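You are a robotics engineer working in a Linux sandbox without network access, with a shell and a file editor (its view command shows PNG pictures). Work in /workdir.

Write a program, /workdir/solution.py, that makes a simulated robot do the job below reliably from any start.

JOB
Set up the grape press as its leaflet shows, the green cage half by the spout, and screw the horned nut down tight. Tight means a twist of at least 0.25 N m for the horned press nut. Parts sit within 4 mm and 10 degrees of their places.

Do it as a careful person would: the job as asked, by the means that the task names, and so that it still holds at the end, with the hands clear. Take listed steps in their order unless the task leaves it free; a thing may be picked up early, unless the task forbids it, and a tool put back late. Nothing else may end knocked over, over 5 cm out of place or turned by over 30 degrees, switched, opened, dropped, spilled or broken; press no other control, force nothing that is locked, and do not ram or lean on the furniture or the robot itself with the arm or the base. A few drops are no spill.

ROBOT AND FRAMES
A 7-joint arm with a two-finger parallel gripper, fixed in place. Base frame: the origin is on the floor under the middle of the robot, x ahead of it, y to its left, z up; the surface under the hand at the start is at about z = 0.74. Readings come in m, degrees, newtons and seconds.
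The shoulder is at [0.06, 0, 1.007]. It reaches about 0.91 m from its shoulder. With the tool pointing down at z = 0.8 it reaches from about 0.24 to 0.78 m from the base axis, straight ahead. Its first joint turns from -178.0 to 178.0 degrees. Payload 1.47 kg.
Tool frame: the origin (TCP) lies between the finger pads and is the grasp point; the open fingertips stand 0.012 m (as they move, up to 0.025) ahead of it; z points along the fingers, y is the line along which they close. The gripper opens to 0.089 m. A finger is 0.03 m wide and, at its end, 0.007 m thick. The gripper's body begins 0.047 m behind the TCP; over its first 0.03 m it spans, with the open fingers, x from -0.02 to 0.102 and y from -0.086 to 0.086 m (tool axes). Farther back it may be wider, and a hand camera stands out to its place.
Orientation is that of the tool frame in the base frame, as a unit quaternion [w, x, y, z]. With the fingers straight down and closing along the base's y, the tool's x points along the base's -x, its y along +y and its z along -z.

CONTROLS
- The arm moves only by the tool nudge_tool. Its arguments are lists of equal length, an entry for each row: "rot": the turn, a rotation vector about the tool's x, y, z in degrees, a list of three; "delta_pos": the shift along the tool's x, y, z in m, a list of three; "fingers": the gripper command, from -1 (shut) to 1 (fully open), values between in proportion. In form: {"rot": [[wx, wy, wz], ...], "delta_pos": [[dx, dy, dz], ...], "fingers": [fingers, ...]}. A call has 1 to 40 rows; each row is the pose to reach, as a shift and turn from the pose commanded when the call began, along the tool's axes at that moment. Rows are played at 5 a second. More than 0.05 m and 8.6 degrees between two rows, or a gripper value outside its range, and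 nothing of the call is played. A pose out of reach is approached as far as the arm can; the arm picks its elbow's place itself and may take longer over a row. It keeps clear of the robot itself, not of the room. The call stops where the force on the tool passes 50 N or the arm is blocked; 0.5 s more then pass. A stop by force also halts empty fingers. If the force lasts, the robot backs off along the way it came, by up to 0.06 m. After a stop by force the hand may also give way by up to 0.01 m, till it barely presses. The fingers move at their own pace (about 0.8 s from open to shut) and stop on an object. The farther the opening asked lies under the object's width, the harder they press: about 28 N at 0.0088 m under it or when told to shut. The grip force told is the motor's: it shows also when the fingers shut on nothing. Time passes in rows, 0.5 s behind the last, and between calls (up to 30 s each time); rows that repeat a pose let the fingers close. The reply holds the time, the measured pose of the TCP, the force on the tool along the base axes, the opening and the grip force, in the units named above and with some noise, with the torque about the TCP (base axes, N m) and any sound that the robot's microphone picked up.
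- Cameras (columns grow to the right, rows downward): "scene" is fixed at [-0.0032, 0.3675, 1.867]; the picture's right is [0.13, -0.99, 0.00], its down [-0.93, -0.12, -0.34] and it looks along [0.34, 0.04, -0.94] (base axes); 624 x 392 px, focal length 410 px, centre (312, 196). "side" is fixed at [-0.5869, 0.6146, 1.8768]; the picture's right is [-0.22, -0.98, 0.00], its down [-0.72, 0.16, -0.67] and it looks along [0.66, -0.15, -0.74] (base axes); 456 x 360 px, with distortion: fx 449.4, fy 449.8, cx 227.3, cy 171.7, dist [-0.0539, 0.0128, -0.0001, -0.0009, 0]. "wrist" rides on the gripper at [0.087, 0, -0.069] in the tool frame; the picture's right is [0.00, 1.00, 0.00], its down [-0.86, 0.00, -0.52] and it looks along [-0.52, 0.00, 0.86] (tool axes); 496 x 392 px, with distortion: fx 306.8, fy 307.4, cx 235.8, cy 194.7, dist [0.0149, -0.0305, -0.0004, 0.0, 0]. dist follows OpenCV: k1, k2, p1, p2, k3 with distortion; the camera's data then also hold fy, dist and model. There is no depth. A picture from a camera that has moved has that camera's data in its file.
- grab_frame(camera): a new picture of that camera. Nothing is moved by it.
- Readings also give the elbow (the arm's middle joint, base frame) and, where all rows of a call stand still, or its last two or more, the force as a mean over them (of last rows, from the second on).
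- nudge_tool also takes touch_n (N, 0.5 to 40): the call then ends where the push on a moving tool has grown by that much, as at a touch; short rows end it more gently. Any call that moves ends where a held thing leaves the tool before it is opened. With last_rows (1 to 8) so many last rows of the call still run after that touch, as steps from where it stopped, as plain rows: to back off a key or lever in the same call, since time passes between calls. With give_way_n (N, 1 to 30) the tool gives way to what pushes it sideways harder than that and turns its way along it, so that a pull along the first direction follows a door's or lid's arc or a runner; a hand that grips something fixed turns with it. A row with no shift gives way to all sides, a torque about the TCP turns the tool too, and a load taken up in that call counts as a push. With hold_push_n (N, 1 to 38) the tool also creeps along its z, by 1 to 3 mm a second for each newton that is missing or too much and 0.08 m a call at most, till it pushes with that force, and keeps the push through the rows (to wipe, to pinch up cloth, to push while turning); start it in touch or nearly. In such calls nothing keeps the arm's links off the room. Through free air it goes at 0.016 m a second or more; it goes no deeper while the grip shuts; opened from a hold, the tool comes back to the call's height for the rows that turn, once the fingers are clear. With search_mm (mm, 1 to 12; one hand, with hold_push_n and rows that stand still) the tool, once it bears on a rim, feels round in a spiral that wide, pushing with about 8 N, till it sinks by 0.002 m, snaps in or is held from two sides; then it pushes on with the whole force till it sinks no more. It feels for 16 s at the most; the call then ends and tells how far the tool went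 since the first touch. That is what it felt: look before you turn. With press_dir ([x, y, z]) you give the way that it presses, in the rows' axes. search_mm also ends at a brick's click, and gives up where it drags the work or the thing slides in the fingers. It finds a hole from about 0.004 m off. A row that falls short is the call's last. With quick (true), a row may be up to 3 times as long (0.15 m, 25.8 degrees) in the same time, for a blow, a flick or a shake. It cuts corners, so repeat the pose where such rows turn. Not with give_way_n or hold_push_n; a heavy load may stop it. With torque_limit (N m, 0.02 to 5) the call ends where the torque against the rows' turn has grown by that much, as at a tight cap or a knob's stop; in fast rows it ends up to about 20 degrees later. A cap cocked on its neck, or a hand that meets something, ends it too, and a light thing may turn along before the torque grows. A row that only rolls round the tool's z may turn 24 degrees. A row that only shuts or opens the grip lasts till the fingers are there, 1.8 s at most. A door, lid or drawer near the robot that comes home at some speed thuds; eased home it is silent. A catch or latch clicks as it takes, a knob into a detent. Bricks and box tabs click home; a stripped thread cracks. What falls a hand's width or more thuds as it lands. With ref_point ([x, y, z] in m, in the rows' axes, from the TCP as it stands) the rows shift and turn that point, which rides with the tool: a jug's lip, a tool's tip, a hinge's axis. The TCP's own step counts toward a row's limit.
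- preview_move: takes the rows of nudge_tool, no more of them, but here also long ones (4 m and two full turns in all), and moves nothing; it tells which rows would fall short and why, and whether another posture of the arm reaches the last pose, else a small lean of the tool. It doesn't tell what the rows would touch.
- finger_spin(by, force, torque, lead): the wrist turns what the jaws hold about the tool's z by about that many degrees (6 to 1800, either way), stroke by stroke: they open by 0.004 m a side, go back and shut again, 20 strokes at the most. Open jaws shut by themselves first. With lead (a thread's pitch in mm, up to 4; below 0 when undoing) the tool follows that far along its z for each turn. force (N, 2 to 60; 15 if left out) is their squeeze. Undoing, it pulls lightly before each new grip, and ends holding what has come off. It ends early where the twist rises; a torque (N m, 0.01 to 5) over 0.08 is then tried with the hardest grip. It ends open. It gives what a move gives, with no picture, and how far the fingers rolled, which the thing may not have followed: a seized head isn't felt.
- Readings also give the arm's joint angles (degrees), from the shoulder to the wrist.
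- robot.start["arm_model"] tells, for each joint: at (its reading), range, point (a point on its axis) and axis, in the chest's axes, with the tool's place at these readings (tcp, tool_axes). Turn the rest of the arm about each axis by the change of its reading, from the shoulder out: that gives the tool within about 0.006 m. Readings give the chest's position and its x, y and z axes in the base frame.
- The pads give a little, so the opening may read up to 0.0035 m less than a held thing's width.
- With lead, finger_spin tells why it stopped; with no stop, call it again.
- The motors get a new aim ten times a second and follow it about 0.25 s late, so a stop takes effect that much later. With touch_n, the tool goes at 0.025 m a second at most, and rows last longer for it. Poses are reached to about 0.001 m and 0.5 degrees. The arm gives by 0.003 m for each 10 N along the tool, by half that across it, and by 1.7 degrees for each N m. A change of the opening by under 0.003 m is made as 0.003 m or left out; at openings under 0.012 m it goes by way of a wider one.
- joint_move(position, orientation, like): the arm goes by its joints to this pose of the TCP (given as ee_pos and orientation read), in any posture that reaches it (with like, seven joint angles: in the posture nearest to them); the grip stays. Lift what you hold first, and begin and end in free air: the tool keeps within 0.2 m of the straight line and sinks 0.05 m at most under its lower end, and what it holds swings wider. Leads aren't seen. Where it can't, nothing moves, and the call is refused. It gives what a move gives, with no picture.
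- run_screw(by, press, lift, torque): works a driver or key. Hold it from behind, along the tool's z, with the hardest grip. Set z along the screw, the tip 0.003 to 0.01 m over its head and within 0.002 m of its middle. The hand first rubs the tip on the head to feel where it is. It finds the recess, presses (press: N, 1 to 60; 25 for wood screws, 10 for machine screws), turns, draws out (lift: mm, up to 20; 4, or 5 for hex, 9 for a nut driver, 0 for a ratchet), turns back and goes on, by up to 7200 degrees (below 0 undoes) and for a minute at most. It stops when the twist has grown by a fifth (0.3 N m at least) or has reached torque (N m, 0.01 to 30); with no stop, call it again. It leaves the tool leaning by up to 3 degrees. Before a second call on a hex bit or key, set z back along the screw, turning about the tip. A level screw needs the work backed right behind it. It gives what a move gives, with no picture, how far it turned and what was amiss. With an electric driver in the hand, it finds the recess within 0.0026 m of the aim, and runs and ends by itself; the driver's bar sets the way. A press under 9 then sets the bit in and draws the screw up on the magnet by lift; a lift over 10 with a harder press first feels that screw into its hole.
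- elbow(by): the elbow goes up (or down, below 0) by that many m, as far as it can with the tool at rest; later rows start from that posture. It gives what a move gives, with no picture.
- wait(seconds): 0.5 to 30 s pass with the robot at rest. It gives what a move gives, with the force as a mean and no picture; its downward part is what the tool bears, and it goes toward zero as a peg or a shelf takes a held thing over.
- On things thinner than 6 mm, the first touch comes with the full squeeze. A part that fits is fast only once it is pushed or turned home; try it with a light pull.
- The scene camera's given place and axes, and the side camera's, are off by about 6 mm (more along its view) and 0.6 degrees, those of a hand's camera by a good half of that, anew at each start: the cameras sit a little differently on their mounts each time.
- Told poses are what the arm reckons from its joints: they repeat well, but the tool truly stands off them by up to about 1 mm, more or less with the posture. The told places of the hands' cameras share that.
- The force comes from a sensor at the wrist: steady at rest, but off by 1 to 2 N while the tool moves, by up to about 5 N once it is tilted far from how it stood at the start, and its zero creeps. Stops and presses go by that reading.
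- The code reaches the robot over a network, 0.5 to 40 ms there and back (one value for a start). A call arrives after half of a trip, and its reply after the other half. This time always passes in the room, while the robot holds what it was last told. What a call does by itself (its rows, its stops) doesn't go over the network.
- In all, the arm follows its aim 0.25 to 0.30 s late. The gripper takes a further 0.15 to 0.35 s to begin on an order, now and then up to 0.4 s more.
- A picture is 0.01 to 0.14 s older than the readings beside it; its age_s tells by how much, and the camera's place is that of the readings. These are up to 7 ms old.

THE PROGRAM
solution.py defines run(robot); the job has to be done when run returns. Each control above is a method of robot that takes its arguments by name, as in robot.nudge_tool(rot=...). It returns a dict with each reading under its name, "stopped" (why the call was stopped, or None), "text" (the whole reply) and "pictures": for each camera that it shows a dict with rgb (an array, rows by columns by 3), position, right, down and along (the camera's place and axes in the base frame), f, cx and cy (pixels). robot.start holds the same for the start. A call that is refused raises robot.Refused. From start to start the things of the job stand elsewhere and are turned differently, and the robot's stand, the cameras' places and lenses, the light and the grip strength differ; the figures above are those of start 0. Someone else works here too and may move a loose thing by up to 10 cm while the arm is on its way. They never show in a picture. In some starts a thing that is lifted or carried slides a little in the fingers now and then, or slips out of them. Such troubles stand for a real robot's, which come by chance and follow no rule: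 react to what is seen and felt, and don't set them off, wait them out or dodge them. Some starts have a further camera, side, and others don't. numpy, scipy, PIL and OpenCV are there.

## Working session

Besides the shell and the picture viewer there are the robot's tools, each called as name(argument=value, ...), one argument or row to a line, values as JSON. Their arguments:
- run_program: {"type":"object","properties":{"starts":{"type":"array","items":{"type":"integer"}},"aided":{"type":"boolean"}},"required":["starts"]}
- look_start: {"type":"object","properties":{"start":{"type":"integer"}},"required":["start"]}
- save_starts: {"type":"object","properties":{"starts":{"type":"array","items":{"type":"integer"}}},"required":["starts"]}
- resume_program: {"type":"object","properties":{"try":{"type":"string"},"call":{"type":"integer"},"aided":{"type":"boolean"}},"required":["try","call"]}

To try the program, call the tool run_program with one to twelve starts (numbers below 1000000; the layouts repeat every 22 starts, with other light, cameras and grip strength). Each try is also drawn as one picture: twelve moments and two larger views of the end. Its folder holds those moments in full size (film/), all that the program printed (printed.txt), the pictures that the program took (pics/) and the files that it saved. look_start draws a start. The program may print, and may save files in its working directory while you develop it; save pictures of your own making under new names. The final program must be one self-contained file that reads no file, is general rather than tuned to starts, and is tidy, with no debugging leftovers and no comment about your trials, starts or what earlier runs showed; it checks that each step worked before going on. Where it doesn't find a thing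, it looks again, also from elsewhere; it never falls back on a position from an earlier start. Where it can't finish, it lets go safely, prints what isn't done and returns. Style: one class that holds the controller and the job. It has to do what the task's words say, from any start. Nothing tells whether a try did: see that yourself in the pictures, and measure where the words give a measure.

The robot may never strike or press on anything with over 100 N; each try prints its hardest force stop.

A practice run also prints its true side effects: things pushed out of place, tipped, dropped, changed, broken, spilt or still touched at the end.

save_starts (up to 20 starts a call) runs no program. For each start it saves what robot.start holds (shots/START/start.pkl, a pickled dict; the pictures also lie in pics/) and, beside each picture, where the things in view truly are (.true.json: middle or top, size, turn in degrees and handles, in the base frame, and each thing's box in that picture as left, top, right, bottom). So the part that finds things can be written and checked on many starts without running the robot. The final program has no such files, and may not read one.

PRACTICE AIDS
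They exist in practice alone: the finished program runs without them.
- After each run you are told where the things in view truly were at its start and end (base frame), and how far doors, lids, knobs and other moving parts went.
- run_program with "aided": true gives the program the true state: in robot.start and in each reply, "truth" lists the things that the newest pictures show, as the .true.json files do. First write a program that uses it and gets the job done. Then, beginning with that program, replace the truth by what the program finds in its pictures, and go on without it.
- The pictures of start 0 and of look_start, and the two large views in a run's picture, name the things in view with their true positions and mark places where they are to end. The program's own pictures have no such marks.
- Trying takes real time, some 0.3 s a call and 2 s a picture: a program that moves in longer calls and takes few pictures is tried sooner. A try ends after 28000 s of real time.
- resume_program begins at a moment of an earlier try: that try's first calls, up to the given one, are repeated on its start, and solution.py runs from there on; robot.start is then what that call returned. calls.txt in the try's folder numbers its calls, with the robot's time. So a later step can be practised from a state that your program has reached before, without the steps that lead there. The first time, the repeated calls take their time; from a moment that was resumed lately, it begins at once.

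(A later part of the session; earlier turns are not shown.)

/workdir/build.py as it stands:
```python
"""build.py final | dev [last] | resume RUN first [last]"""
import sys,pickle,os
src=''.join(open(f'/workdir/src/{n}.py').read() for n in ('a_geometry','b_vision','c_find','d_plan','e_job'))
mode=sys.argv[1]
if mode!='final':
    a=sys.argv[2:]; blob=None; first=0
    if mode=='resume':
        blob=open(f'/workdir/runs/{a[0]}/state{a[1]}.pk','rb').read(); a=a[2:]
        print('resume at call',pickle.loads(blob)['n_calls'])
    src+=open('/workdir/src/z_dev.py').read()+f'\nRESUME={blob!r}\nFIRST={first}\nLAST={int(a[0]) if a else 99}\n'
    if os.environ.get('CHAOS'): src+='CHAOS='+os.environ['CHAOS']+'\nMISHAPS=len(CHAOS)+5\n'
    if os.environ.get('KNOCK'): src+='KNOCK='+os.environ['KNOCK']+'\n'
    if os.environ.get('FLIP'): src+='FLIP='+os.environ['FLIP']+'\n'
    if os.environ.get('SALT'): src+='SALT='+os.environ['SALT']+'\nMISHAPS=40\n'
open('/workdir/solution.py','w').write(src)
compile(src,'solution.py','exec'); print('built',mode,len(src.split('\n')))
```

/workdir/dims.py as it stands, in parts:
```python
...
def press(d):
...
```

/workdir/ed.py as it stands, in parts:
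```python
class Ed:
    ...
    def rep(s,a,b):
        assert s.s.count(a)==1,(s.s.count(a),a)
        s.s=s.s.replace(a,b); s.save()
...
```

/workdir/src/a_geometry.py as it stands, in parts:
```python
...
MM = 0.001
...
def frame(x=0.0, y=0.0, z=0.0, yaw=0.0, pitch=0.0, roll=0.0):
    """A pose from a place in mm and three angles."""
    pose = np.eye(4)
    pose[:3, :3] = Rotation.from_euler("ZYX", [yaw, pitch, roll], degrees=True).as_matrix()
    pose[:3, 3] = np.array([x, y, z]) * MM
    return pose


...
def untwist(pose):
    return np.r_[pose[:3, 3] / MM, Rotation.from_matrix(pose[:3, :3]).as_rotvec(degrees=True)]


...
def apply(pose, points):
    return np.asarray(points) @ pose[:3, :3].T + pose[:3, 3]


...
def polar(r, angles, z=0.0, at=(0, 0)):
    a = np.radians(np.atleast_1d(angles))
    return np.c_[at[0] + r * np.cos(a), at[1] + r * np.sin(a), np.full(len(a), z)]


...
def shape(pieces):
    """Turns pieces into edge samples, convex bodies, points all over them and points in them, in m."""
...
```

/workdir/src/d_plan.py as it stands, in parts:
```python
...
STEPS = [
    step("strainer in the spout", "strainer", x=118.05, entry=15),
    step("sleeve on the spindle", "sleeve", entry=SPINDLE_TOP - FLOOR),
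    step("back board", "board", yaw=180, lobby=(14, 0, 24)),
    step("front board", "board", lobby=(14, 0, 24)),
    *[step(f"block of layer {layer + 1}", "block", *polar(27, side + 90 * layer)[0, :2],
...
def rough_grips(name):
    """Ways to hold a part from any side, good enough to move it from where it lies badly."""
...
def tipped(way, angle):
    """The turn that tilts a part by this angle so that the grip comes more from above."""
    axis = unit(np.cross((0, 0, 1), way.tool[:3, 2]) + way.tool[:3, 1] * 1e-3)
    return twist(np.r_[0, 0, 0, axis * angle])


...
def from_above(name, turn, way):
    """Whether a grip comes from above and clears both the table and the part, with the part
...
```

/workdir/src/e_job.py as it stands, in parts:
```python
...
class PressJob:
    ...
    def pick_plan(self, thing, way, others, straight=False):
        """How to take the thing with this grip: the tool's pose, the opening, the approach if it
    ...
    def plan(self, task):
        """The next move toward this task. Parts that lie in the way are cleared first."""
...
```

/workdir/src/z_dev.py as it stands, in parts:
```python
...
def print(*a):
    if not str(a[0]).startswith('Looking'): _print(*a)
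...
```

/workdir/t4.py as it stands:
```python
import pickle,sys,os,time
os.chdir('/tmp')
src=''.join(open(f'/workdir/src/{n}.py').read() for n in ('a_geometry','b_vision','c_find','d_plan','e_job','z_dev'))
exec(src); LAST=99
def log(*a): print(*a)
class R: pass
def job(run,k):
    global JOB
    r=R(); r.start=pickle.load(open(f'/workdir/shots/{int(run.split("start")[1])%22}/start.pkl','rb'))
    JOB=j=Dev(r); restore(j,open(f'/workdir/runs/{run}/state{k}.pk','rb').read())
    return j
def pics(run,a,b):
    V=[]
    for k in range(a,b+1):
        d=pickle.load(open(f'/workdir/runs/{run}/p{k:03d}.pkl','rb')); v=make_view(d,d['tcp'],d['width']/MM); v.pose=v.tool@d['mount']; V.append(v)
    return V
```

```bash
cd /workdir && sed -n 408,700p runs/049_start79/log.txt | grep -v "^    \|^> \|  pic\|relocate" | cut -c1-260 | head -150
```

```text
=== step 11 after call 526
  plan green [29.5 -248.7 0.0|6.5 0.0 0.0] lean 0 app None pads [76.5  0.  72. ] [-90.   0.] tcp 85.0 open 25 cost 2.4 seat [0.0 -0.0 36.2|0.0 0.0 0.0]
  refit green 0.62 n529 [-0.15  0.06 -0.04  0.    0.    0.18] -> [29.6 -248.8 -0.0|6.7 0.0 0.0]
  536 nudge4 t1120.2 [105.8 -239.9 84.6|-83.5 -0.1 179.9] F[-0.7, 0.8, 0.8] w13.0 
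  grasp green 0.50 n345 [-0.59 -1.01 -0.   -0.25 -0.16 -0.14]
  way 23 30,-248,21 60,-247,21 71,-227,40 68,-193,41 56,-149,82 39,-101,83 23,-54,83 12,0,104
# DROP green [65.1 -179.4 82.8|5.0 -0.0 0.3]
  541 nudge15 t1127.6 [126.2 -128.5 167.4|-85.9 -0.1 179.8] F[-0.8, 1.5, -0.9] w20.5 
! carry: dropped green
! put: dropped green
! fit_in: dropped green
=== step r after call 541
  hunt green 0.81 (0.64; next 0.29) at [144.1 -170.5 82.8|-33.3 84.3 -97.9] pics 124 centre [ 102. -176.]
  hunt ring 0.12 (0.29; next 0.11) at [80.3 -84.6 87.2|-12.8 88.6 0.0] pics 124 centre [ 102. -176.]
  (whereabouts took 11.3s cpu)
  (whereabouts took 6.7s cpu)
  (check_seated took 18.2s cpu)
  hunt ring 0.29 (0.46; next 0.23) at [107.0 -132.1 36.8|-25.5 81.1 0.0] pics 138 centre [ 102. -176.]
  hunt ring 0.17 (0.39; next 0.09) at [140.5 -140.3 33.5|152.5 89.4 0.0] pics 138 centre [ 120. -330.]
  hunt ring -0.05 (0.28; next -0.09) at [46.7 -349.9 22.3|1.5 77.0 0.0] pics 138 centre [ -70. -330.]
  hunt ring -0.10 (0.30; next -0.10) at [47.2 -230.2 20.1|-0.3 72.3 0.0] pics 138 centre [ -90. -170.]
  hunt ring 0.28 (0.44; next 0.15) at [95.6 -85.9 16.9|-33.1 88.1 0.0] pics 138 centre [130. -90.]
  hunt ring 0.62 (0.69; next 0.26) at [126.3 -81.2 1.0|84.0 6.2 0.0] pics 138 centre [140. 110.]
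  hunt ring -0.02 (0.35; next -0.09) at [32.8 328.0 15.0|85.7 35.9 0.0] pics 138 centre [-20. 190.]
  hunt ring -0.06 (0.27; next -0.09) at [-66.8 464.0 37.3|75.5 86.8 0.0] pics 138 centre [-50. 350.]
  hunt ring 0.04 (0.37; next 0.00) at [143.4 320.6 15.2|0.2 84.2 0.0] pics 138 centre [130. 330.]
  hunt ring 0.42 (0.46; next 0.36) at [99.5 -95.0 14.7|154.0 89.3 0.0] pics 142 centre [126. -81.]
  missing []
  (survey took 130.0s cpu)
# now green[144.2 -170.6 82.8|-33.4 84.3 -97.9] ring[99.5 -95.0 14.7|154.0 89.3 0.0] todo 13
  (recover took 198.3s cpu)
=== step 11 after call 631
  plan green [144.2 -170.6 82.8|-33.4 84.3 -97.9] lean 3 app None pads [ 12.2  -77.04  20.  ] [-171.  -90.] tcp 20.0 open 27 cost -1.0 seat [49.9 -170.6 83.4|-168.3 84.3 -97.9]
  (plan took 65.7s cpu)
  refit green 0.61 n410 [ 0.35  0.29 -0.37  0.    0.   -0.19] -> [143.8 -170.6 82.4|-33.6 84.3 -97.9]
  641 nudge4 t1345.0 [223.0 -186.7 92.2|64.4 0.7 -176.8] F[-0.3, 1.9, -0.3] w15.5 
  grasp green 0.50 n314 [ 0.13  0.2  -0.06 -0.24 -0.03 -0.14]
  way 60 143,-170,119 149,-187,127 155,-193,121 156,-187,122 147,-176,120 122,-164,112 90,-161,105 49,-170,104
  fits [ 0.37 ] press 0.68 n208 [0.19 0.   0.23 0.   0.   0.  ] inhand [-0.3 -0.7  2.  -1.1  2.2 -0.2] -> held [49.8 -169.6 101.3|-148.6 83.5 -78.4]
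  653 nudge16 t1369.5 [-17.8 -216.9 97.0|-70.4 2.9 -175.5] F[-0.1, 1.7, -1.2] w15.1 touch_n=3 STOP stopped in row 8: the force on the tool changed by as much a
  fits [ 0.4 ] press 0.63 n166 [0.11 0.08 0.05 0.   0.   0.  ] inhand [-0.5 -0.7  2.3 -1.7  1.7 -0.1] -> held [50.4 -170.2 85.1|-171.4 83.6 -101.1]
  refit green 0.34 n424 [ 0.3   1.03 -0.25  0.    0.    1.63] -> [49.4 -170.7 84.8|-169.6 83.7 -100.9]
! fit_in: the green did not stay as it was put
=== step r after call 661
  hunt ring 1.29 (0.87; next 0.26) at [125.9 -79.8 0.4|-2.2 1.1 -0.0] pics 155 centre [  61. -210.]
  (whereabouts took 12.2s cpu)
  (whereabouts took 7.5s cpu)
  (check_seated took 20.0s cpu)
# now ring[126.0 -79.8 0.0|-2.2 0.0 0.0] todo 13
  (recover took 36.5s cpu)
=== step 11 after call 689
  plan green [45.5 -172.3 85.1|-170.0 83.7 -100.9] lean 3 app None pads [ 12.2  -77.04  20.  ] [ 9. 90.] tcp 20.0 open 27 cost -1.0 seat [95.1 -230.1 83.9|55.0 83.7 -100.9]
  (plan took 59.2s cpu)
  refit green 0.52 n466 [ 1.03  0.39 -0.62  0.    0.    0.19] -> [44.5 -171.8 84.5|-169.8 83.7 -100.9]
  698 nudge4 t1462.6 [-22.2 -219.0 94.4|110.9 -1.3 177.0] F[-0.8, 1.3, -0.2] w15.5 
  grasp green 0.55 n258 [ 0.07 -0.08 -0.03 -0.28 -0.05 -0.22]
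  way 57 44,-171,105 19,-189,103 15,-221,105 36,-245,104 69,-248,105 93,-230,104 94,-230,104 95,-230,104
  fits [ 0.52 ] press 0.49 n121 [0.09 0.41 0.06 0.   0.   0.  ] inhand [-0.5  0.2  2.9  3.5 -0.1 -0.1] -> held [94.7 -230.7 97.1|59.7 79.8 -96.6]
  710 nudge15 t1487.4 [109.8 -148.8 96.2|-24.2 -1.4 173.5] F[-0.7, 1.7, -2.0] w15.1 touch_n=3 STOP stopped in row 12: the force on the tool changed by as much 
  fits [ 0.54 ] press 0.54 n77 [0.29 0.34 0.18 0.   0.   0.  ] inhand [-0.5  0.2  3.3  3.4 -0.3 -0.1] -> held [95.1 -230.1 83.6|55.4 84.0 -100.6]
  refit green 0.52 n472 [ 0.26 -1.32 -0.27  0.    0.    0.21] -> [95.7 -228.9 83.4|55.9 84.1 -100.2]
=== step 11 after call 718
  plan green [95.7 -228.9 83.4|55.9 84.1 -100.2] lean 3 app None pads [ 12.2  -77.04  20.  ] [ 9. 90.] tcp 20.0 open 27 cost -1.0 seat [31.8 -239.0 83.7|-49.0 84.1 -100.2]
  (plan took 58.2s cpu)
  refit green 0.55 n466 [ 0.4   0.21 -0.17  0.    0.   -0.09] -> [95.3 -228.8 83.2|55.8 84.1 -100.2]
  728 nudge4 t1545.8 [108.2 -148.7 92.8|-24.2 -1.3 176.8] F[-0.5, 1.9, -0.4] w15.5 
  grasp green 0.53 n257 [-0.27 -0.15 -0.02  0.15  0.08  0.12]
  way 33 95,-229,104 89,-237,104 80,-244,104 71,-248,104 60,-250,104 51,-249,103 40,-245,104 31,-239,104
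  fits [ 0.4 ] press 0.51 n75 [ 0.49 -0.02  0.21  0.    0.    0.  ] inhand [ 0.3  0.3  5.7  0.8 -0.5 -0.3] -> held [31.5 -238.7 98.3|-44.5 83.3 -96.0]
  739 nudge15 t1564.9 [106.3 -271.8 97.5|-129.3 -1.3 176.0] F[-0.2, 2.2, -1.8] w15.1 touch_n=3 STOP stopped in row 14: the force on the tool changed by as much 
  fits [ 0.48 ] press 0.48 n70 [ 0.58 -0.07  0.33  0.    0.    0.  ] inhand [ 0.2  0.4  6.   1.  -0.9 -0.3] -> held [31.7 -237.7 81.9|-43.3 83.9 -94.3]
  refit green 0.30 n470 [ 1.28  0.89  0.06  0.    0.   -1.59] -> [30.2 -237.5 81.9|-44.1 83.9 -93.5]
! fit_in: the green did not stay as it was put
=== step r after call 747
  (whereabouts took 12.5s cpu)
  (whereabouts took 7.4s cpu)
  (check_seated took 20.1s cpu)
# now todo 13
  (recover took 24.1s cpu)
=== step 11 after call 775
  plan green [34.8 -241.2 81.9|-42.8 83.9 -93.5] lean 15 app None pads [ 12.2  -77.04  20.  ] [ 9. 75.] tcp 16.4 open 27 cost -1.0 seat [59.8 -199.1 82.9|-177.7 83.9 -93.5]
  (plan took 50.7s cpu)
  refit green 0.58 n452 [0.17 0.08 0.22 0.   0.   0.24] -> [34.6 -241.1 82.1|-42.5 83.9 -93.5]
  784 nudge4 t1656.8 [106.2 -277.8 91.9|-129.7 14.6 176.9] F[-0.3, 1.6, -0.2] w15.5 
  grasp green 0.57 n253 [-0.48  0.44 -0.01  0.18 -0.19  0.89]
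  way 30 34,-242,104 27,-234,107 24,-226,109 25,-217,110 29,-208,110 36,-202,109 45,-198,107 59,-199,104
  fits [ 0.36 ] press 0.00 n0 [0. 0. 0. 0. 0. 0.] inhand [ 0.6  0.   7.2  0.2 -0.1 -0.7] -> held [60.3 -199.7 97.7|-176.9 83.5 -92.4]
  795 nudge16 t1675.0 [-17.5 -222.6 97.5|94.5 14.4 176.4] F[-0.6, 2.2, -1.5] w15.1 touch_n=3 STOP stopped in row 16: the force on the tool changed by as much 
  fits [ 0.45 ] press 0.00 n0 [0. 0. 0. 0. 0. 0.] inhand [ 0.6  0.2  7.7  0.5 -0.6 -0.8] -> held [59.5 -199.2 80.3|-174.5 83.7 -90.5]
  refit green 0.27 n471 [-1.63  0.12 -0.16  0.    0.   -0.47] -> [60.5 -200.5 80.0|-174.3 83.6 -89.8]
! fit_in: the green did not stay as it was put
=== step r after call 803
  (whereabouts took 11.7s cpu)
  (whereabouts took 7.4s cpu)
  (check_seated took 19.4s cpu)
# now todo 13
  (recover took 23.1s cpu)
=== step 11 after call 831
  plan green [54.5 -197.9 80.2|-174.5 83.6 -89.8] lean 15 app None pads [ 12.2  -77.04  20.  ] [  9. -75.] tcp 23.6 open 27 cost -1.0 seat [89.0 -239.3 82.4|50.6 83.6 -89.8]
  (plan took 54.5s cpu)
  refit green 0.63 n230 [ 0.12  0.4   0.17  0.    0.   -0.14] -> [54.2 -198.1 80.4|-174.6 83.6 -89.8]
  841 nudge4 t1769.8 [-22.2 -228.4 91.1|-84.1 15.0 -176.9] F[0.2, 1.4, 0.6] w15.5 
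  grasp green 0.48 n300 [ 0.09 -0.12  0.1   0.19 -0.11 -0.24]
  way 32 54,-198,103 72,-195,102 88,-201,101 100,-216,101 99,-232,102 86,-247,103 87,-244,103 88,-239,103
  fits [ 0.31 ] press 0.00 n0 [0. 0. 0. 0. 0. 0.] inhand [-0.1 -0.4  2.  -1.7  1.3  0.5] -> held [88.9 -240.3 99.4|58.5 82.0 -82.0]
  849 nudge3 t1782.9 [120.9 -162.5 106.4|141.7 16.1 -175.4] F[-0.7, 1.9, -2.9] w15.1 touch_n=6 
  852 nudge15 t1787.1 [120.3 -163.1 96.4|141.8 16.1 -175.3] F[-0.7, 1.8, -1.3] w15.1 touch_n=3 STOP stopped in row 7: the force on the tool changed by as much a
  fits [ 0.37 ] press 0.00 n0 [0. 0. 0. 0. 0. 0.] inhand [-0.4 -0.3  1.6 -2.7  1.1  0.7] -> held [88.8 -240.2 83.9|50.3 82.7 -90.2]
  refit green 0.17 n239 [ 0.25 -1.04  0.02  0.    0.    1.09] -> [89.4 -239.3 83.9|51.7 82.7 -90.0]
! fit_in: the green did not stay as it was put
# GAVE UP 11
=== step end
```

```bash
cd /workdir && python3 sm.py 049 | cut -c1-1500 | grep -n "green\|start" | cut -c1-900; grep -n "plan green" runs/049_start7[36]/log.txt | cut -c1-250
```

```text
1:049_start73 last step 5 
8:  s11 @819 DROP green [76 -86 107|-3]; now green[192 -34 81|80 84 90] todo 6; staged:green staged:green slide9/1 slide14/1 staged:green @922 p191 fit_in: green did not stay as it was put now todo 6; staged:green @980 p204 fit_in: green did not stay as it was put now todo 6; staged:green slide6/3 @1037 p217 fit_in: green did not stay as it was put now todo 6; staged:green staged:green slide5/4 @1123 p235 fit_in: green did not stay as it was put GAVE UP 11; now todo 6; 
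13:049_start74 last step 16 
23:049_start75 last step 16 
29:  s11 @724 DROP green [56 -201 55|0]; check strays green[126 -197 4|5 -2 -2]; now green[126 -197 4|5 -2 -2] todo 6; 
33:049_start76 last step 14 
39:  s11 @861 DROP green [82 -183 52|4]; now green[191 -183 81|97 84 89] todo 6; staged:green @905 p190 fit_in: green did not stay as it was put now todo 6; staged:green slide5/1 @961 p203 fit_in: green did not stay as it was put now todo 6; staged:green slide7/1 @1018 p216 fit_in: green did not stay as it was put now todo 6; staged:green @1075 p229 fit_in: green did not stay as it was put GAVE UP 11; now todo 6; 
41:049_start77 last step 16 
45:  s11 @561 DROP green [23 0 107|0]; now green[6 -5 38|-4 -3 -1] todo 6; 
48:049_start78 last step 16 
56:049_start79 last step 11 
61:  s11 @526 DROP green [65 -179 82|5]; now green[144 -170 82|-33 84 -97] ring[99 -95 14|154 89 0] todo 13; staged:green @631 p147 fit_in: green did not stay as it was put now ring[126 -79 0|-2] todo 13; staged:green staged:green slide6/1 @718 p165 fit_in: green did not stay as it was put now todo 13; staged:green slide7/1 @775 p178 fit_in: green did not stay as it was put now todo 13; staged:green @831 p191 fit_in: green did not stay as it was put GAVE UP 11;
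62:049_start80 last step 16 
runs/049_start73/log.txt:629:> plan green cage half
runs/049_start73/log.txt:630:  plan green [13.9 -245.7 0.0|-10.2 0.0 0.0] lean 0 app None pads [76.5  0.  72. ] [90.  0.] tcp 85.0 open 25 cost 2.4 seat [0.0 -0.0 36.2|0.0 0.0 0.0]
runs/049_start73/log.txt:680:> plan green cage half
runs/049_start73/log.txt:681:  plan green [192.2 -34.1 81.3|80.6 84.4 90.2] lean 15 app None pads [12.2  77.04 20.  ] [-9. 75.] tcp 16.4 open 27 cost -1.0 seat [53.2 -176.0 82.4|-39.3 84.4 90.2]
runs/049_start73/log.txt:702:> plan green cage half
runs/049_start73/log.txt:703:  plan green [54.4 -175.7 81.8|-37.5 84.2 91.0] lean 3 app None pads [12.2  77.04 20.  ] [-9. 90.] tcp 20.0 open 27 cost -1.0 seat [7.5 -244.4 82.5|142.5 84.2 91.0]
runs/049_start73/log.txt:727:> plan green cage half
runs/049_start73/log.txt:728:  plan green [7.0 -245.5 82.6|159.4 84.4 107.3] lean 4 app None pads [12.2  77.04 20.  ] [-9. 90.] tcp 20.0 open 27 cost -1.0 seat [51.7 -206.3 84.4|-20.5 84.4 107.3]
runs/049_start73/log.txt:780:> plan green cage half
runs/049_start73/log.txt:781:  plan green [56.1 -208.9 82.8|-31.1 84.0 96.2] lean 3 app None pads [12.2  77.04 20.  ] [171. -90.] tcp 20.0 open 27 cost -1.0 seat [8.6 -274.7 83.2|149.0 84.0 96.2]
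runs/049_start73/log.txt:834:> plan green cage half
runs/049_start73/log.txt:835:  plan green [3.4 -272.2 84.2|145.7 82.9 93.9] lean 15 app None pads [12.2  77.04 20.  ] [-9. 75.] tcp 16.4 open 27 cost -1.0 seat [51.5 -205.2 83.0|-34.3 82.9 93.9]
runs/049_start73/log.txt:895:> plan green cage half
runs/049_start73/log.txt:896:  plan green [53.0 -206.6 82.4|-34.9 82.8 92.6] lean 15 app None pads [12.2  77.04 20.  ] [171. -75.] tcp 16.4 open 27 cost -1.0 seat [8.9 -245.3 82.8|145.2 82.8 92.6]
runs/049_start73/log.txt:917:> plan green cage half
runs/049_start73/log.txt:918:  plan green [10.0 -246.4 82.4|142.1 82.3 89.4] lean 15 app None pads [12.2  77.04 20.  ] [171.  75.] tcp 23.6 open 27 cost -1.0 seat [50.9 -204.3 82.4|-37.8 82.3 89.4]
runs/049_start76/log.txt:661:> plan green cage half
runs/049_start76/log.txt:662:  plan green [1.2 -280.2 0.0|5.1 0.0 0.0] lean 0 app None pads [76.5  0.  72. ] [-90.   0.] tcp 85.0 open 25 cost 2.4 seat [0.0 -0.0 36.2|-0.0 0.0 0.0]
runs/049_start76/log.txt:709:> plan green cage half
runs/049_start76/log.txt:710:  plan green [191.2 -183.4 81.5|97.3 84.4 89.5] lean 3 app None pads [12.2  77.04 20.  ] [-9. 90.] tcp 20.0 open 27 cost -1.0 seat [52.0 -175.2 82.4|-37.8 84.4 89.5]
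runs/049_start76/log.txt:765:> plan green cage half
runs/049_start76/log.txt:766:  plan green [55.9 -177.8 82.9|-38.1 84.2 88.2] lean 3 app None pads [12.2  77.04 20.  ] [171. -90.] tcp 20.0 open 27 cost -1.0 seat [39.9 -250.1 82.4|-173.2 84.2 88.2]
runs/049_start76/log.txt:820:> plan green cage half
runs/049_start76/log.txt:821:  plan green [35.4 -250.6 81.9|-174.2 83.8 87.3] lean 15 app None pads [12.2  77.04 20.  ] [171.  75.] tcp 23.6 open 27 cost -1.0 seat [-5.4 -218.7 82.3|50.8 83.8 87.3]
runs/049_start76/log.txt:876:> plan green cage half
runs/049_start76/log.txt:877:  plan green [-3.3 -214.2 80.8|49.6 83.9 85.9] lean 15 app None pads [12.2  77.04 20.  ] [ -9. -75.] tcp 23.6 open 27 cost -1.0 seat [41.4 -170.1 82.3|-25.5 83.9 85.9]
```

```bash
cd /workdir && cp -r src src_bak9 && python3 - <<'E'
from ed import Ed
e=Ed('d_plan')
e.rep("""    ).get(name) or [((*polar(78, a)[0, :2], z), 13, a + 90, 0) for a in range(-81, 82, 18) for z in (20, 62)]
""","""    ).get(name) or [((*polar(78, a)[0, :2], z), 13, a + 90, 0)
                    for a in range(-81, 82, 18) for z in (20, 62, 73)]
""")
E
cat ed.py; cat > t28.py <<'E'
exec(open('/workdir/t4.py').read())
j=job('049_start79','c631')
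g=[t for t in j.things if t.name=='green'][0]
ways=j.rough_grips('green')
print(len(ways))
t=time.time()
for way in ways:
    for ang in (0,20):
        if from_above('green',g.pose,way) and from_above('green',tipped(way,ang),way):
            print(ang,untwist(way.pads)[:3].round(0),(way.tool[:3,2]).round(2),untwist(way.tool)[:3].round(), round(way.cost,2), (g.pose@way.tool)[2,1:3].round(2))
            break
print(time.time()-t)
E
python3 t28.py | sort -k1,1n | head -70
```

```text
class Ed:
    def __init__(s,n): s.p=f'/workdir/src/{n}.py'; s.s=open(s.p).read()
    def rep(s,a,b):
        assert s.s.count(a)==1,(s.s.count(a),a)
        s.s=s.s.replace(a,b); s.save()
    def fn(s,start,end,new):
        assert s.s.count(start)==1,(s.s.count(start),start)
        a=s.s.index(start); b=s.s.index(end,a+1); s.s=s.s[:a]+new+s.s[b:]; s.save()
    def save(s): open(s.p,'w').write(s.s)
0 [ 12. -77.  73.] [ 0.49  0.08 -0.87] [ 10. -77.  99.] 5.16 [ 0.06 -0.49]
0 [ 12. -77.  73.] [ 0.49  0.08 -0.87] [ 10. -77.  99.] 5.16 [-0.06 -0.49]
0 [ 12. -77.  73.] [ 0.7   0.11 -0.71] [  4. -78.  97.] 5.16 [ 0.06 -0.7 ]
0 [ 12. -77.  73.] [ 0.7   0.11 -0.71] [  4. -78.  97.] 5.16 [-0.06 -0.7 ]
0 [ 12. -77.  73.] [ 0.7   0.11 -0.71] [  5. -78.  96.] 3.94 [ 0.06 -0.7 ]
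0 [ 12. -77.  73.] [ 0.7   0.11 -0.71] [  5. -78.  96.] 3.94 [-0.06 -0.7 ]
0 [ 12. -77.  73.] [ 0.7   0.11 -0.71] [  7. -78.  94.] 3.33 [ 0.06 -0.7 ]
0 [ 12. -77.  73.] [ 0.7   0.11 -0.71] [  7. -78.  94.] 3.33 [-0.06 -0.7 ]
0 [ 12. -77.  73.] [ 0.86  0.14 -0.5 ] [  2. -79.  92.] 3.33 [ 0.06 -0.86]
0 [ 12. -77.  73.] [ 0.86  0.14 -0.5 ] [  2. -79.  92.] 3.33 [-0.06 -0.86]
0 [ 12. -77.  73.] [ 0.86  0.14 -0.5 ] [  6. -78.  90.] 2.92 [ 0.06 -0.86]
0 [ 12. -77.  73.] [ 0.86  0.14 -0.5 ] [  6. -78.  90.] 2.92 [-0.06 -0.86]
0 [ 12. -77.  73.] [ 0.86  0.14 -0.5 ] [ -0. -79.  93.] 3.94 [ 0.06 -0.86]
0 [ 12. -77.  73.] [ 0.86  0.14 -0.5 ] [ -0. -79.  93.] 3.94 [-0.06 -0.86]
0 [ 12. -77.  73.] [ 0.86  0.14 -0.5 ] [ -2. -79.  94.] 5.16 [ 0.06 -0.86]
0 [ 12. -77.  73.] [ 0.86  0.14 -0.5 ] [ -2. -79.  94.] 5.16 [-0.06 -0.86]
0 [ 35. -69.  73.] [ 0.45  0.23 -0.87] [ 34. -70.  99.] 4.98 [ 0.36 -0.45]
0 [ 35. -69.  73.] [ 0.63  0.32 -0.71] [ 28. -73.  97.] 4.98 [ 0.36 -0.65]
0 [ 35. -69.  73.] [ 0.63  0.32 -0.71] [ 28. -73.  97.] 4.98 [-0.36 -0.65]
0 [ 35. -69.  73.] [ 0.63  0.32 -0.71] [ 29. -73.  96.] 3.76 [ 0.36 -0.65]
0 [ 35. -69.  73.] [ 0.63  0.32 -0.71] [ 29. -73.  96.] 3.76 [-0.36 -0.65]
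0 [ 35. -69.  73.] [ 0.63  0.32 -0.71] [ 31. -72.  94.] 3.16 [ 0.36 -0.65]
0 [ 35. -69.  73.] [ 0.63  0.32 -0.71] [ 31. -72.  94.] 3.16 [-0.36 -0.65]
0 [ 55. -55.  73.] [ 0.5   0.5  -0.71] [ 49. -61.  97.] 4.81 [ 0.63 -0.54]
0 [ 55. -55.  73.] [ 0.5   0.5  -0.71] [ 50. -60.  96.] 3.59 [ 0.63 -0.54]
0 [ 55. -55.  73.] [ 0.5   0.5  -0.71] [ 52. -59.  94.] 2.99 [ 0.63 -0.54]
0 [12. 77. 73.] [ 0.49 -0.08 -0.87] [10. 77. 99.] 5.16 [-0.25 -0.47]
0 [12. 77. 73.] [ 0.7  -0.11 -0.71] [ 4. 78. 97.] 5.16 [ 0.25 -0.67]
0 [12. 77. 73.] [ 0.7  -0.11 -0.71] [ 4. 78. 97.] 5.16 [-0.25 -0.67]
0 [12. 77. 73.] [ 0.7  -0.11 -0.71] [ 5. 78. 96.] 3.94 [ 0.25 -0.67]
0 [12. 77. 73.] [ 0.7  -0.11 -0.71] [ 5. 78. 96.] 3.94 [-0.25 -0.67]
0 [12. 77. 73.] [ 0.7  -0.11 -0.71] [ 7. 78. 94.] 3.33 [ 0.25 -0.67]
0 [12. 77. 73.] [ 0.7  -0.11 -0.71] [ 7. 78. 94.] 3.33 [-0.25 -0.67]
0 [12. 77. 73.] [ 0.86 -0.14 -0.5 ] [ 2. 79. 92.] 3.33 [ 0.25 -0.83]
0 [12. 77. 73.] [ 0.86 -0.14 -0.5 ] [ 2. 79. 92.] 3.33 [-0.25 -0.83]
0 [12. 77. 73.] [ 0.86 -0.14 -0.5 ] [ 6. 78. 90.] 2.92 [ 0.25 -0.83]
0 [12. 77. 73.] [ 0.86 -0.14 -0.5 ] [ 6. 78. 90.] 2.92 [-0.25 -0.83]
0 [12. 77. 73.] [ 0.86 -0.14 -0.5 ] [-0. 79. 93.] 3.94 [ 0.25 -0.83]
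0 [12. 77. 73.] [ 0.86 -0.14 -0.5 ] [-0. 79. 93.] 3.94 [-0.25 -0.83]
0 [12. 77. 73.] [ 0.86 -0.14 -0.5 ] [-2. 79. 94.] 5.16 [ 0.25 -0.83]
0 [12. 77. 73.] [ 0.86 -0.14 -0.5 ] [-2. 79. 94.] 5.16 [-0.25 -0.83]
0 [35. 69. 73.] [ 0.63 -0.32 -0.71] [28. 73. 97.] 4.98 [ 0.54 -0.59]
0 [35. 69. 73.] [ 0.63 -0.32 -0.71] [28. 73. 97.] 4.98 [-0.54 -0.59]
0 [35. 69. 73.] [ 0.63 -0.32 -0.71] [29. 73. 96.] 3.76 [ 0.54 -0.59]
0 [35. 69. 73.] [ 0.63 -0.32 -0.71] [29. 73. 96.] 3.76 [-0.54 -0.59]
0 [35. 69. 73.] [ 0.63 -0.32 -0.71] [31. 72. 94.] 3.16 [ 0.54 -0.59]
0 [35. 69. 73.] [ 0.63 -0.32 -0.71] [31. 72. 94.] 3.16 [-0.54 -0.59]
8.54975962638855
20 [ 12. -77.  20.] [ 0.86  0.14 -0.5 ] [ -5. -80.  17.] 2.87 [ 0.06 -0.86]
20 [ 12. -77.  20.] [ 0.86  0.14 -0.5 ] [ -5. -80.  17.] 2.87 [-0.06 -0.86]
20 [ 12. -77.  20.] [ 0.86  0.14 -0.5 ] [ -9. -80.  19.] 3.28 [ 0.06 -0.86]
20 [ 12. -77.  20.] [ 0.86  0.14 -0.5 ] [ -9. -80.  19.] 3.28 [-0.06 -0.86]
20 [ 12. -77.  20.] [ 0.86  0.14 -0.5 ] [-11. -81.  21.] 3.88 [ 0.06 -0.86]
20 [ 12. -77.  20.] [ 0.86  0.14 -0.5 ] [-11. -81.  21.] 3.88 [-0.06 -0.86]
20 [ 12. -77.  20.] [ 0.86  0.14 -0.5 ] [-13. -81.  22.] 5.1 [ 0.06 -0.86]
20 [ 12. -77.  20.] [ 0.86  0.14 -0.5 ] [-13. -81.  22.] 5.1 [-0.06 -0.86]
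20 [ 12. -77.  20.] [ 0.95  0.15 -0.26] [ -1. -79.  24.] 2.32 [ 0.06 -0.96]
20 [ 12. -77.  20.] [ 0.95  0.15 -0.26] [ -1. -79.  24.] 2.32 [-0.06 -0.96]
20 [ 12. -77.  20.] [ 0.95  0.15 -0.26] [ -4. -80.  13.] 2.87 [-0.06 -0.96]
20 [ 12. -77.  20.] [ 0.95  0.15 -0.26] [ -5. -80.  25.] 2.73 [ 0.06 -0.96]
20 [ 12. -77.  20.] [ 0.95  0.15 -0.26] [ -5. -80.  25.] 2.73 [-0.06 -0.96]
20 [ 12. -77.  20.] [ 0.95  0.15 -0.26] [ -8. -80.  14.] 3.28 [-0.06 -0.96]
20 [ 12. -77.  20.] [ 0.95  0.15 -0.26] [ -8. -80.  25.] 3.33 [ 0.06 -0.96]
20 [ 12. -77.  20.] [ 0.95  0.15 -0.26] [ -8. -80.  25.] 3.33 [-0.06 -0.96]
20 [ 12. -77.  20.] [ 0.95  0.15 -0.26] [-10. -81.  15.] 3.88 [-0.06 -0.96]
20 [ 12. -77.  20.] [ 0.95  0.15 -0.26] [-10. -81.  26.] 4.55 [ 0.06 -0.96]
20 [ 12. -77.  20.] [ 0.95  0.15 -0.26] [-10. -81.  26.] 4.55 [-0.06 -0.96]
20 [ 12. -77.  20.] [ 0.95  0.15 -0.26] [-13. -81.  15.] 5.1 [-0.06 -0.96]
20 [ 12. -77.  73.] [ 0.95  0.15 -0.26] [  2. -79.  87.] 2.92 [ 0.06 -0.96]
20 [ 12. -77.  73.] [ 0.95  0.15 -0.26] [  2. -79.  87.] 2.92 [-0.06 -0.96]
```

```bash
cd /workdir && cat > t28.py <<'E'
exec(open('/workdir/t4.py').read())
for run,key in (('049_start79','c631'),('049_start76','c905'),('049_start73','c922')):
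    j=job(run,key)
    g=[t for t in j.things if t.name=='green'][0]
    t=time.time()
    p=j.plan(STEPS[11])
    if run.endswith('76'):
        for yaw in (0,90,180,270):
            r=frame(yaw=yaw,pitch=-90); pts=apply(r,g.shape.points); mid=apply(r,g.shape.middle)
            g.pose=j.press.pose@frame(*(np.array([.03,-.24])-mid[:2])/MM,-pts[:,2].min()/MM)@r
            try: j.plan(STEPS[11])
            except RuntimeError as e: print(e)
E
python3 t28.py | cut -c1-250
```

```text
> plan green cage half
  plan green [144.2 -170.6 82.8|-33.4 84.3 -97.9] lean 34 app None pads [12.2  77.04 73.  ] [171.  60.] tcp 89.5 open 18.0 cost -1.0 seat [92.2 -228.6 0.0|150.0 0.0 0.0]
  (plan took 40.5s cpu)
> plan green cage half
  plan green [191.2 -183.4 81.5|97.3 84.4 89.5] lean 33 app None pads [ 12.2  -77.04  73.  ] [  9. -60.] tcp 89.5 open 27 cost -1.0 seat [62.2 -228.6 0.0|150.0 0.0 0.0]
  (plan took 39.4s cpu)
> plan green cage half
  plan plate [145.9 -226.9 0.0|-87.1 0.0 0.0] lean 0 app None pads [0. 0. 5.] [0. 0.] tcp 24.5 open 53.0 cost -1.0 seat [180.0 -240.0 0.0|90.0 0.0 0.0]
  (plan took 27.9s cpu)
> plan green cage half
! plan: no way was found to take the green
no way was found to take the green
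> plan green cage half
  plan green [-11.0 -240.0 8.0|180.0 -90.0 0.0] lean 51 app [-25.46  -9.52  22.05] pads [ 35.41 -69.5   73.  ] [-153.  -45.] tcp 93.5 open 27 cost -1.0 seat [-2.2 -228.6 0.0|30.0 0.0 0.0]
  (plan took 21.6s cpu)
> plan green cage half
! plan: no way was found to take the green
no way was found to take the green
> plan green cage half
  plan green [7.0 -245.5 82.6|159.4 84.4 107.3] lean 4 app None pads [12.2  77.04 20.  ] [-9. 90.] tcp 20.0 open 27 cost -1.0 seat [51.7 -206.3 84.4|-20.5 84.4 107.3]
  (plan took 59.8s cpu)
```

```bash
cd /workdir && python3 - <<'E'
from ed import Ed
e=Ed('d_plan')
e.rep("""    ).get(name) or [((*polar(78, a)[0, :2], z), 13, a + 90, 0)
                    for a in range(-81, 82, 18) for z in (20, 62, 73)]
    ways = []
    for (point, width, yaw, roll), flip, lean in product(pinches, (0, 180), range(-180, 180, 15)):
""","""        cage=([((*polar(78, a)[0, :2], z), 13, a + 90, 0) for a in range(-81, 82, 18) for z in (20, 62, 73)]
              + [((*polar(76, a)[0, :2], 41), 82, a, 90) for a in (9, -9)]),
    )["cage" if name in CAGES else name]
    ways = []
    for (point, width, yaw, roll), flip, lean in product(pinches, (0, 180), range(-180, 180, 15)):
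""")
e.rep('''    if name in ("green", "black"):''','''    if name in CAGES:''')
e=Ed('c_find')
e.rep('''RACKED = ("pin", "strainer")
''','''RACKED, CAGES = ("pin", "strainer"), ("green", "black")
''')
e=Ed('e_job')
e.rep('''starts = (0, 18, -18) if name in ("green", "black") else (0,)''','''starts = (0, 18, -18) if name in CAGES else (0,)''')
e.rep('''if len(starts) == 1 or (greenness''','''if name not in CAGES or (greenness''')
E
cat > t28.py <<'E'
exec(open('/workdir/t4.py').read())
def seq(j,g):
    for k in range(4):
        try: p=j.plan(STEPS[11])
        except RuntimeError as e: print(e); return
        p.pick.thing.pose=p.seat
        if p.task is STEPS[11]: print('OK',k); return
j=job('049_start73','c922'); g=[t for t in j.things if t.name=='green'][0]
if sys.argv[1]=='a': seq(j,g)
for yaw in (0,180) if sys.argv[1]=='b' else (270,):
    j=job('049_start76','c905'); g=[t for t in j.things if t.name=='green'][0]
    r=frame(yaw=yaw,pitch=-90); pts=apply(r,g.shape.points); mid=apply(r,g.shape.middle)
    g.pose=j.press.pose@frame(*(np.array([.03,-.24])-mid[:2])/MM,-pts[:,2].min()/MM)@r
    seq(j,g)
E
(python3 t28.py a > /tmp/a.txt &  python3 t28.py b > /tmp/b.txt; wait); grep -v "^>" /tmp/a.txt /tmp/b.txt| cut -c1-250
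```

```text
/tmp/a.txt:  plan green [7.0 -245.5 82.6|159.4 84.4 107.3] lean 4 app None pads [12.2  77.04 20.  ] [-9. 90.] tcp 20.0 open 27 cost -1.0 seat [51.7 -206.3 84.4|-20.5 84.4 107.3]
/tmp/a.txt:  (plan took 66.6s cpu)
/tmp/a.txt:  plan green [51.7 -206.3 84.4|-20.5 84.4 107.3] lean 32 app None pads [12.2  77.04 73.  ] [ -9. -60.] tcp 89.5 open 27 cost -1.0 seat [48.6 -242.2 0.0|120.0 0.0 0.0]
/tmp/a.txt:  (plan took 41.7s cpu)
/tmp/a.txt:  plan green [48.6 -242.2 0.0|120.0 0.0 0.0] lean 0 app None pads [76.5  0.  72. ] [90.  0.] tcp 85.0 open 25 cost 2.4 seat [0.0 -0.0 36.2|0.0 0.0 0.0]
/tmp/a.txt:OK 2
/tmp/a.txt:! plan: no way was found to take the green
/tmp/a.txt:no way was found to take the green
/tmp/b.txt:  plan plate [145.9 -226.9 0.0|-87.1 0.0 0.0] lean 0 app None pads [0. 0. 5.] [0. 0.] tcp 24.5 open 53.0 cost -1.0 seat [180.0 -240.0 0.0|90.0 0.0 0.0]
/tmp/b.txt:  (plan took 143.9s cpu)
/tmp/b.txt:! plan: no way was found to take the green
/tmp/b.txt:no way was found to take the green
/tmp/b.txt:  plan green [-11.0 -240.0 8.0|180.0 -90.0 0.0] lean 51 app [-25.46  -9.52  22.05] pads [ 35.41 -69.5   73.  ] [-153.  -45.] tcp 93.5 open 27 cost -1.0 seat [-2.2 -228.6 0.0|30.0 0.0 0.0]
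/tmp/b.txt:  (plan took 38.7s cpu)
/tmp/b.txt:  plan green [-2.2 -228.6 0.0|30.0 0.0 0.0] lean 0 app None pads [76.5  0.  72. ] [-90.   0.] tcp 85.0 open 25 cost 2.4 seat [0.0 -0.0 36.2|-0.0 0.0 0.0]
/tmp/b.txt:OK 1
```

```bash
cd /workdir && python3 - <<'E'
from ed import Ed
e=Ed('e_job')
e.rep("""                    plans = (self.pick_plan(there, way, others, True) for way in [pick.way, *onward])
                    if next(plans) and (not onward or any(plans)):
""","""                    plans = (self.pick_plan(there, way, others, angle is not None) for way in onward)
                    if self.pick_plan(there, pick.way, others, True) and (not onward or any(plans)):
""")
E
(python3 t28.py a > /tmp/a.txt &  python3 t28.py b > /tmp/b.txt; wait); grep -v "^>" /tmp/a.txt /tmp/b.txt| cut -c1-250
```

```text
/tmp/a.txt:  plan green [7.0 -245.5 82.6|159.4 84.4 107.3] lean 4 app None pads [12.2  77.04 20.  ] [-9. 90.] tcp 20.0 open 27 cost -1.0 seat [51.7 -206.3 84.4|-20.5 84.4 107.3]
/tmp/a.txt:  (plan took 67.4s cpu)
/tmp/a.txt:  plan green [51.7 -206.3 84.4|-20.5 84.4 107.3] lean 32 app None pads [12.2  77.04 73.  ] [ -9. -60.] tcp 89.5 open 27 cost -1.0 seat [48.6 -242.2 0.0|120.0 0.0 0.0]
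/tmp/a.txt:  (plan took 42.5s cpu)
/tmp/a.txt:  plan green [48.6 -242.2 0.0|120.0 0.0 0.0] lean 0 app None pads [76.5  0.  72. ] [90.  0.] tcp 85.0 open 25 cost 2.4 seat [0.0 -0.0 36.2|0.0 0.0 0.0]
/tmp/a.txt:OK 2
/tmp/a.txt:  plan green [30.0 -281.0 8.0|-90.0 -90.0 0.0] lean 6 app None pads [75.06 11.89 41.  ] [84.  0.] tcp 41.0 open 96 cost -1.0 seat [-9.6 -259.3 8.0|164.9 -90.0 0.0]
/tmp/a.txt:  (plan took 39.7s cpu)
/tmp/a.txt:  plan green [-9.6 -259.3 8.0|164.9 -90.0 0.0] lean 51 app [-27.06  -2.58  22.05] pads [ 35.41 -69.5   73.  ] [-153.  -45.] tcp 93.5 open 27 cost -1.0 seat [-2.2 -228.6 0.0|30.0 0.0 0.0]
/tmp/a.txt:  (plan took 36.1s cpu)
/tmp/a.txt:  plan green [-2.2 -228.6 0.0|30.0 0.0 0.0] lean 0 app None pads [76.5  0.  72. ] [-90.   0.] tcp 85.0 open 25 cost 2.4 seat [0.0 -0.0 36.2|-0.0 0.0 0.0]
/tmp/a.txt:OK 2
/tmp/b.txt:  plan green [71.0 -240.0 8.0|-0.0 -90.0 0.0] lean 6 app None pads [75.06 11.89 41.  ] [84.  0.] tcp 41.0 open 96 cost -1.0 seat [-9.6 -229.3 8.0|164.9 -90.0 0.0]
/tmp/b.txt:  (plan took 43.0s cpu)
/tmp/b.txt:  plan green [-9.6 -229.3 8.0|164.9 -90.0 0.0] lean 51 app [-27.06  -2.58  22.05] pads [ 35.41 -69.5   73.  ] [-153.  -45.] tcp 93.5 open 27 cost -1.0 seat [-2.2 -228.6 0.0|30.0 0.0 0.0]
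/tmp/b.txt:  (plan took 36.8s cpu)
/tmp/b.txt:  plan green [-2.2 -228.6 0.0|30.0 0.0 0.0] lean 0 app None pads [76.5  0.  72. ] [-90.   0.] tcp 85.0 open 25 cost 2.4 seat [0.0 -0.0 36.2|-0.0 0.0 0.0]
/tmp/b.txt:OK 2
/tmp/b.txt:  plan green [-11.0 -240.0 8.0|180.0 -90.0 0.0] lean 51 app [-25.46  -9.52  22.05] pads [ 35.41 -69.5   73.  ] [-153.  -45.] tcp 93.5 open 27 cost -1.0 seat [-2.2 -228.6 0.0|30.0 0.0 0.0]
/tmp/b.txt:  (plan took 37.5s cpu)
/tmp/b.txt:  plan green [-2.2 -228.6 0.0|30.0 0.0 0.0] lean 0 app None pads [76.5  0.  72. ] [-90.   0.] tcp 85.0 open 25 cost 2.4 seat [0.0 -0.0 36.2|-0.0 0.0 0.0]
/tmp/b.txt:OK 1
```

```bash
cd /workdir && python3 sm.py 049 | sed -n 1,12p | cut -c1-2500; python3 sm.py 049 | sed -n '23,32p;62,80p' | cut -c1-1200
```

```text
049_start73 last step 5 
  s1 @76 DROP sleeve [110 47 83|179]; now sleeve[162 60 12|-166 90 0] todo 16; staged:sleeve @169 p41 carry: sleeve slipped out of fingers check strays sleeve[49 -33 47|121 89 0]; now sleeve[49 -33 47|121 89 0] todo 16; staged:sleeve 
  s3 @304 DROP board [-10 91 145|-74 -14 11]; check strays board[-12 93 51|-80 1 -0]; now board[-12 93 51|-80 1 -0] todo 14; staged:board @364 p75 grasp: fingers closed to 0 mm on board now board[-122 112 0|1] todo 14; 
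  s4 @435 DROP block [-19 95 83|-178]; check strays block[-18 73 49|-175 -9 23]; now block[-18 73 49|-175 -9 23] todo 13; 
  s6 @539 DROP block [-21 162 23|168 -2 -1]; now block[-37 195 0|-33] todo 11; 
  s7 @611 DROP block [23 304 21|-159]; now block[21 301 0|-156] todo 10; 
  s9 @716 p148 carry: block slipped out of fingers now block[86 388 0|-154] todo 8; 
  s11 @819 DROP green [76 -86 107|-3]; now green[192 -34 81|80 84 90] todo 6; staged:green staged:green slide9/1 slide14/1 staged:green @922 p191 fit_in: green did not stay as it was put now todo 6; staged:green @980 p204 fit_in: green did not stay as it was put now todo 6; staged:green slide6/3 @1037 p217 fit_in: green did not stay as it was put now todo 6; staged:green staged:green slide5/4 @1123 p235 fit_in: green did not stay as it was put GAVE UP 11; now todo 6; 
  s14 where 1 block [-26 1 74|-89] -> [-21 8 74|-58]; @1181 p249 fit_in: a seated part does not show in its place now todo 5; 
  s15 @1230 DROP ring [96 -61 84|150]; now ring[124 -83 0|30] todo 5; 
  s16 @1307 DROP nut [54 -82 151|-134]; where 12 block [-1 -28 50|4] -> [-5 -28 50|4]; check strays ring[0 0 142|105] plate[0 1 122|90] block[-1 -26 98|-179] block[-1 27 98|0 0; now block[-5 -28 50|4] block[-26 1 74|-89] block[26 -1 74|-89] block[-1 -26 98|-179]; 
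  s5 staged:ring check strays plate[0 1 122|89] block[-2 -27 98|179] block[-2 26 98|0] block[26 -1 74|-91 0; now todo 11; staged:plate check strays block[-2 -27 98|179] block[-2 27 98|0] block[26 -1 74|-91] block[-27 1 74|-91 ; now todo 11; staged:block where 1 black [0 1 36|179] -> False; @1473 p315 fit_in: a seated part does not show in its place check strays block[-2 27 98|0] block[25 -1 74|-91] block[-27 1 74|-90] nut[54 -78 47|-125 -; now todo 11; staged:block check strays block[26 -1 74|-91] block[-27 1 74|-90] nut[54 -78 47|-125 -16 37] block[-5 -28 50|4.; now todo 11; staged:block check strays block[-27 1 74|-91] nut[54 -78 47|-125 -16 37] block[-6 -28 50|4]; now todo 11; staged:block check strays nut[54 -78 47|-125 -16 37] block[-5 -28 50|4]; now todo 11; @1701 p362 plan: no way was found to take nut check strays nut[54 -78 47|-125 -16 37] block[-5 -28 50|4]; now todo 11; GAVE UP 5;
049_start75 last step 16 
  s0 @42 DROP strainer [159 100 21|85]; now strainer[160 90 2|-48 79 37] todo 17; staged:strainer 
  s2 @226 p48 grasp: fingers closed to 0 mm on board now board[-7 170 0|-176] todo 15; 
  s3 @299 DROP board [-20 386 21|-171]; now board[-22 375 0|-167] todo 14; 
  s8 @501 DROP block [45 319 21|178]; now block[42 304 0|179] todo 9; 
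  s10 @607 DROP black [-160 -127 121|43 5 9]; now black[-139 -133 81|64 68 89] todo 7; staged:black slide5/2 
  s11 @724 DROP green [56 -201 55|0]; check strays green[126 -197 4|5 -2 -2]; now green[126 -197 4|5 -2 -2] todo 6; 
  s13 @847 DROP pin [57 -74 103|-160]; now pin[-12 -201 77|-87 0 -180] todo 4; staged:pin @904 p190 fit_in: pin did not stay as it was put now todo 4; staged:pin @962 p203 fit_in: pin did not stay as it was put now todo 4; staged:pin @1019 p216 fit_in: pin did not stay as it was put now todo 4; staged:pin @1075 p228 inspect: pin does not show in fingers as it should now pin[98 -208 3|-177 86 -0] todo 4; staged:pin @1135 p242 fit_in: pin did not stay as it was put now todo 4; @1192 p252 grasp: pin does not lie in fingers as it should now todo 4; 
  s14 @1264 DROP plate [76 -93 148|35]; now plate[192 -146 0|-140] todo 3; 
  s15 @1339 DROP ring [46 -34 163|135]; check strays ring[42 -26 122|-87 1 0]; now ring[42 -26 122|-87 1 0] todo 2;
049_start80 last step 16 
  s1 @77 DROP sleeve [23 13 214|-146 -1 1]; missing ['sleeve'] now todo 16 sleeve; @188 p48 plan: sleeve on spindle was not found missing ['sleeve'] now todo 16 sleeve; @282 p74 plan: sleeve on spindle was not found GAVE UP 1; now todo 16; 
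  s2 @297 DROP board [-80 157 49|-165]; now board[-66 156 0|-172] todo 16; 
  s7 @496 DROP block [-37 265 23|-167 1 -2]; now block[-32 263 0|-165] todo 11; 
  s9 @603 DROP block [20 199 21|173]; now block[17 179 0|175] todo 9; 
  s13 @776 DROP pin [127 59 53|172]; now pin[126 41 0|135] todo 5; 
  s15 @909 DROP ring [102 -73 83|114]; now ring[100 -75 0|78] todo 3; staged:ring 
  s16 @1015 DROP nut [27 -48 202|-161]; check strays nut[18 -42 124|-154 11 -58]; now nut[18 -42 124|-154 11 -58] todo 2; @1057 p228 plan: no way was found to take nut check strays nut[18 -42 124|-154 10 -58]; now todo 2; @1084 p236 plan: no way was found to take nut GAVE UP 16;
```

```bash
cd /workdir && python3 build.py resume 049_start79 c631 12
```

```text
resume at call 631
built resume 2163
```

resume_program(
  try="049_start79",
  call=631,
)

```text
start 79: the program ran to its end; ended at 1762 s after 217 calls; force stops 0; side effects: none; picture: runs/050_start79/film.png
truly, at the start (base frame, m): black-banded cage half middle [0.298, 0.647, 0.781], turned -55.0 degrees; green-banded cage half middle [0.155, 0.571, 0.781], turned -38.0 degrees; half-moon board middle [0.538, 0.436, 0.756], turned -68.0 degrees; half-moon board middle [0.688, 0.304, 0.756], turned -69.0 degrees; press block middle [0.272, 0.301, 0.752], turned 73.0 degrees; press block middle [0.437, 0.276, 0.752], turned 59.0 degrees; press block middle [0.531, 0.254, 0.752], turned 41.0 degrees; press block middle [0.581, 0.221, 0.752], turned 41.0 degrees; press block middle [0.617, 0.162, 0.752], turned 25.0 degrees; press block middle [0.731, 0.147, 0.752], turned 31.0 degrees; spindle sleeve middle [0.308, 0.2, 0.77], turned -25.0 degrees; red pressure plate middle [0.08, 0.468, 0.75], turned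 -16.0 degrees; brass thrust ring middle [0.221, 0.412, 0.744], turned -12.0 degrees; cage pin middle [0.428, 0.144, 0.779], turned -45.0 degrees; cage pin middle [0.459, 0.114, 0.779], turned -45.0 degrees; brass spout strainer middle [0.495, 0.078, 0.775], turned 45.0 degrees
truly, at the end (base frame, m): black-banded cage half middle [0.4, 0.472, 0.817], turned 135.0 degrees; green-banded cage half middle [0.184, 0.553, 0.781], turned 47.0 degrees; half-moon board middle [0.547, 0.543, 0.756], turned -43.0 degrees; half-moon board middle [0.399, 0.471, 0.793], turned -45.0 degrees; press block middle [0.272, 0.301, 0.752], turned 73.0 degrees; press block middle [0.437, 0.276, 0.752], turned 59.0 degrees; press block middle [0.531, 0.254, 0.752], turned 41.0 degrees; press block middle [0.581, 0.221, 0.752], turned 41.0 degrees; press block middle [0.617, 0.162, 0.752], turned 25.0 degrees; press block middle [0.731, 0.147, 0.752], turned 31.0 degrees; spindle sleeve middle [0.376, 0.445, 0.806], turned 32.0 degrees; red pressure plate middle [0.079, 0.468, 0.75], turned -16.0 degrees; brass thrust ring middle [0.23, 0.413, 0.744], turned -2.0 degrees; cage pin middle [0.428, 0.144, 0.779], turned -45.0 degrees; cage pin middle [0.459, 0.114, 0.779], turned -45.0 degrees; brass spout strainer middle [0.291, 0.361, 0.796], turned -45.0 degrees
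gave up 3: the front board was not found
```

```bash
cd /workdir && echo "SKIPPED.update([3,4,5,6,7,8,9,14,15,16])" >> solution.py
```

```text
(no output)
```

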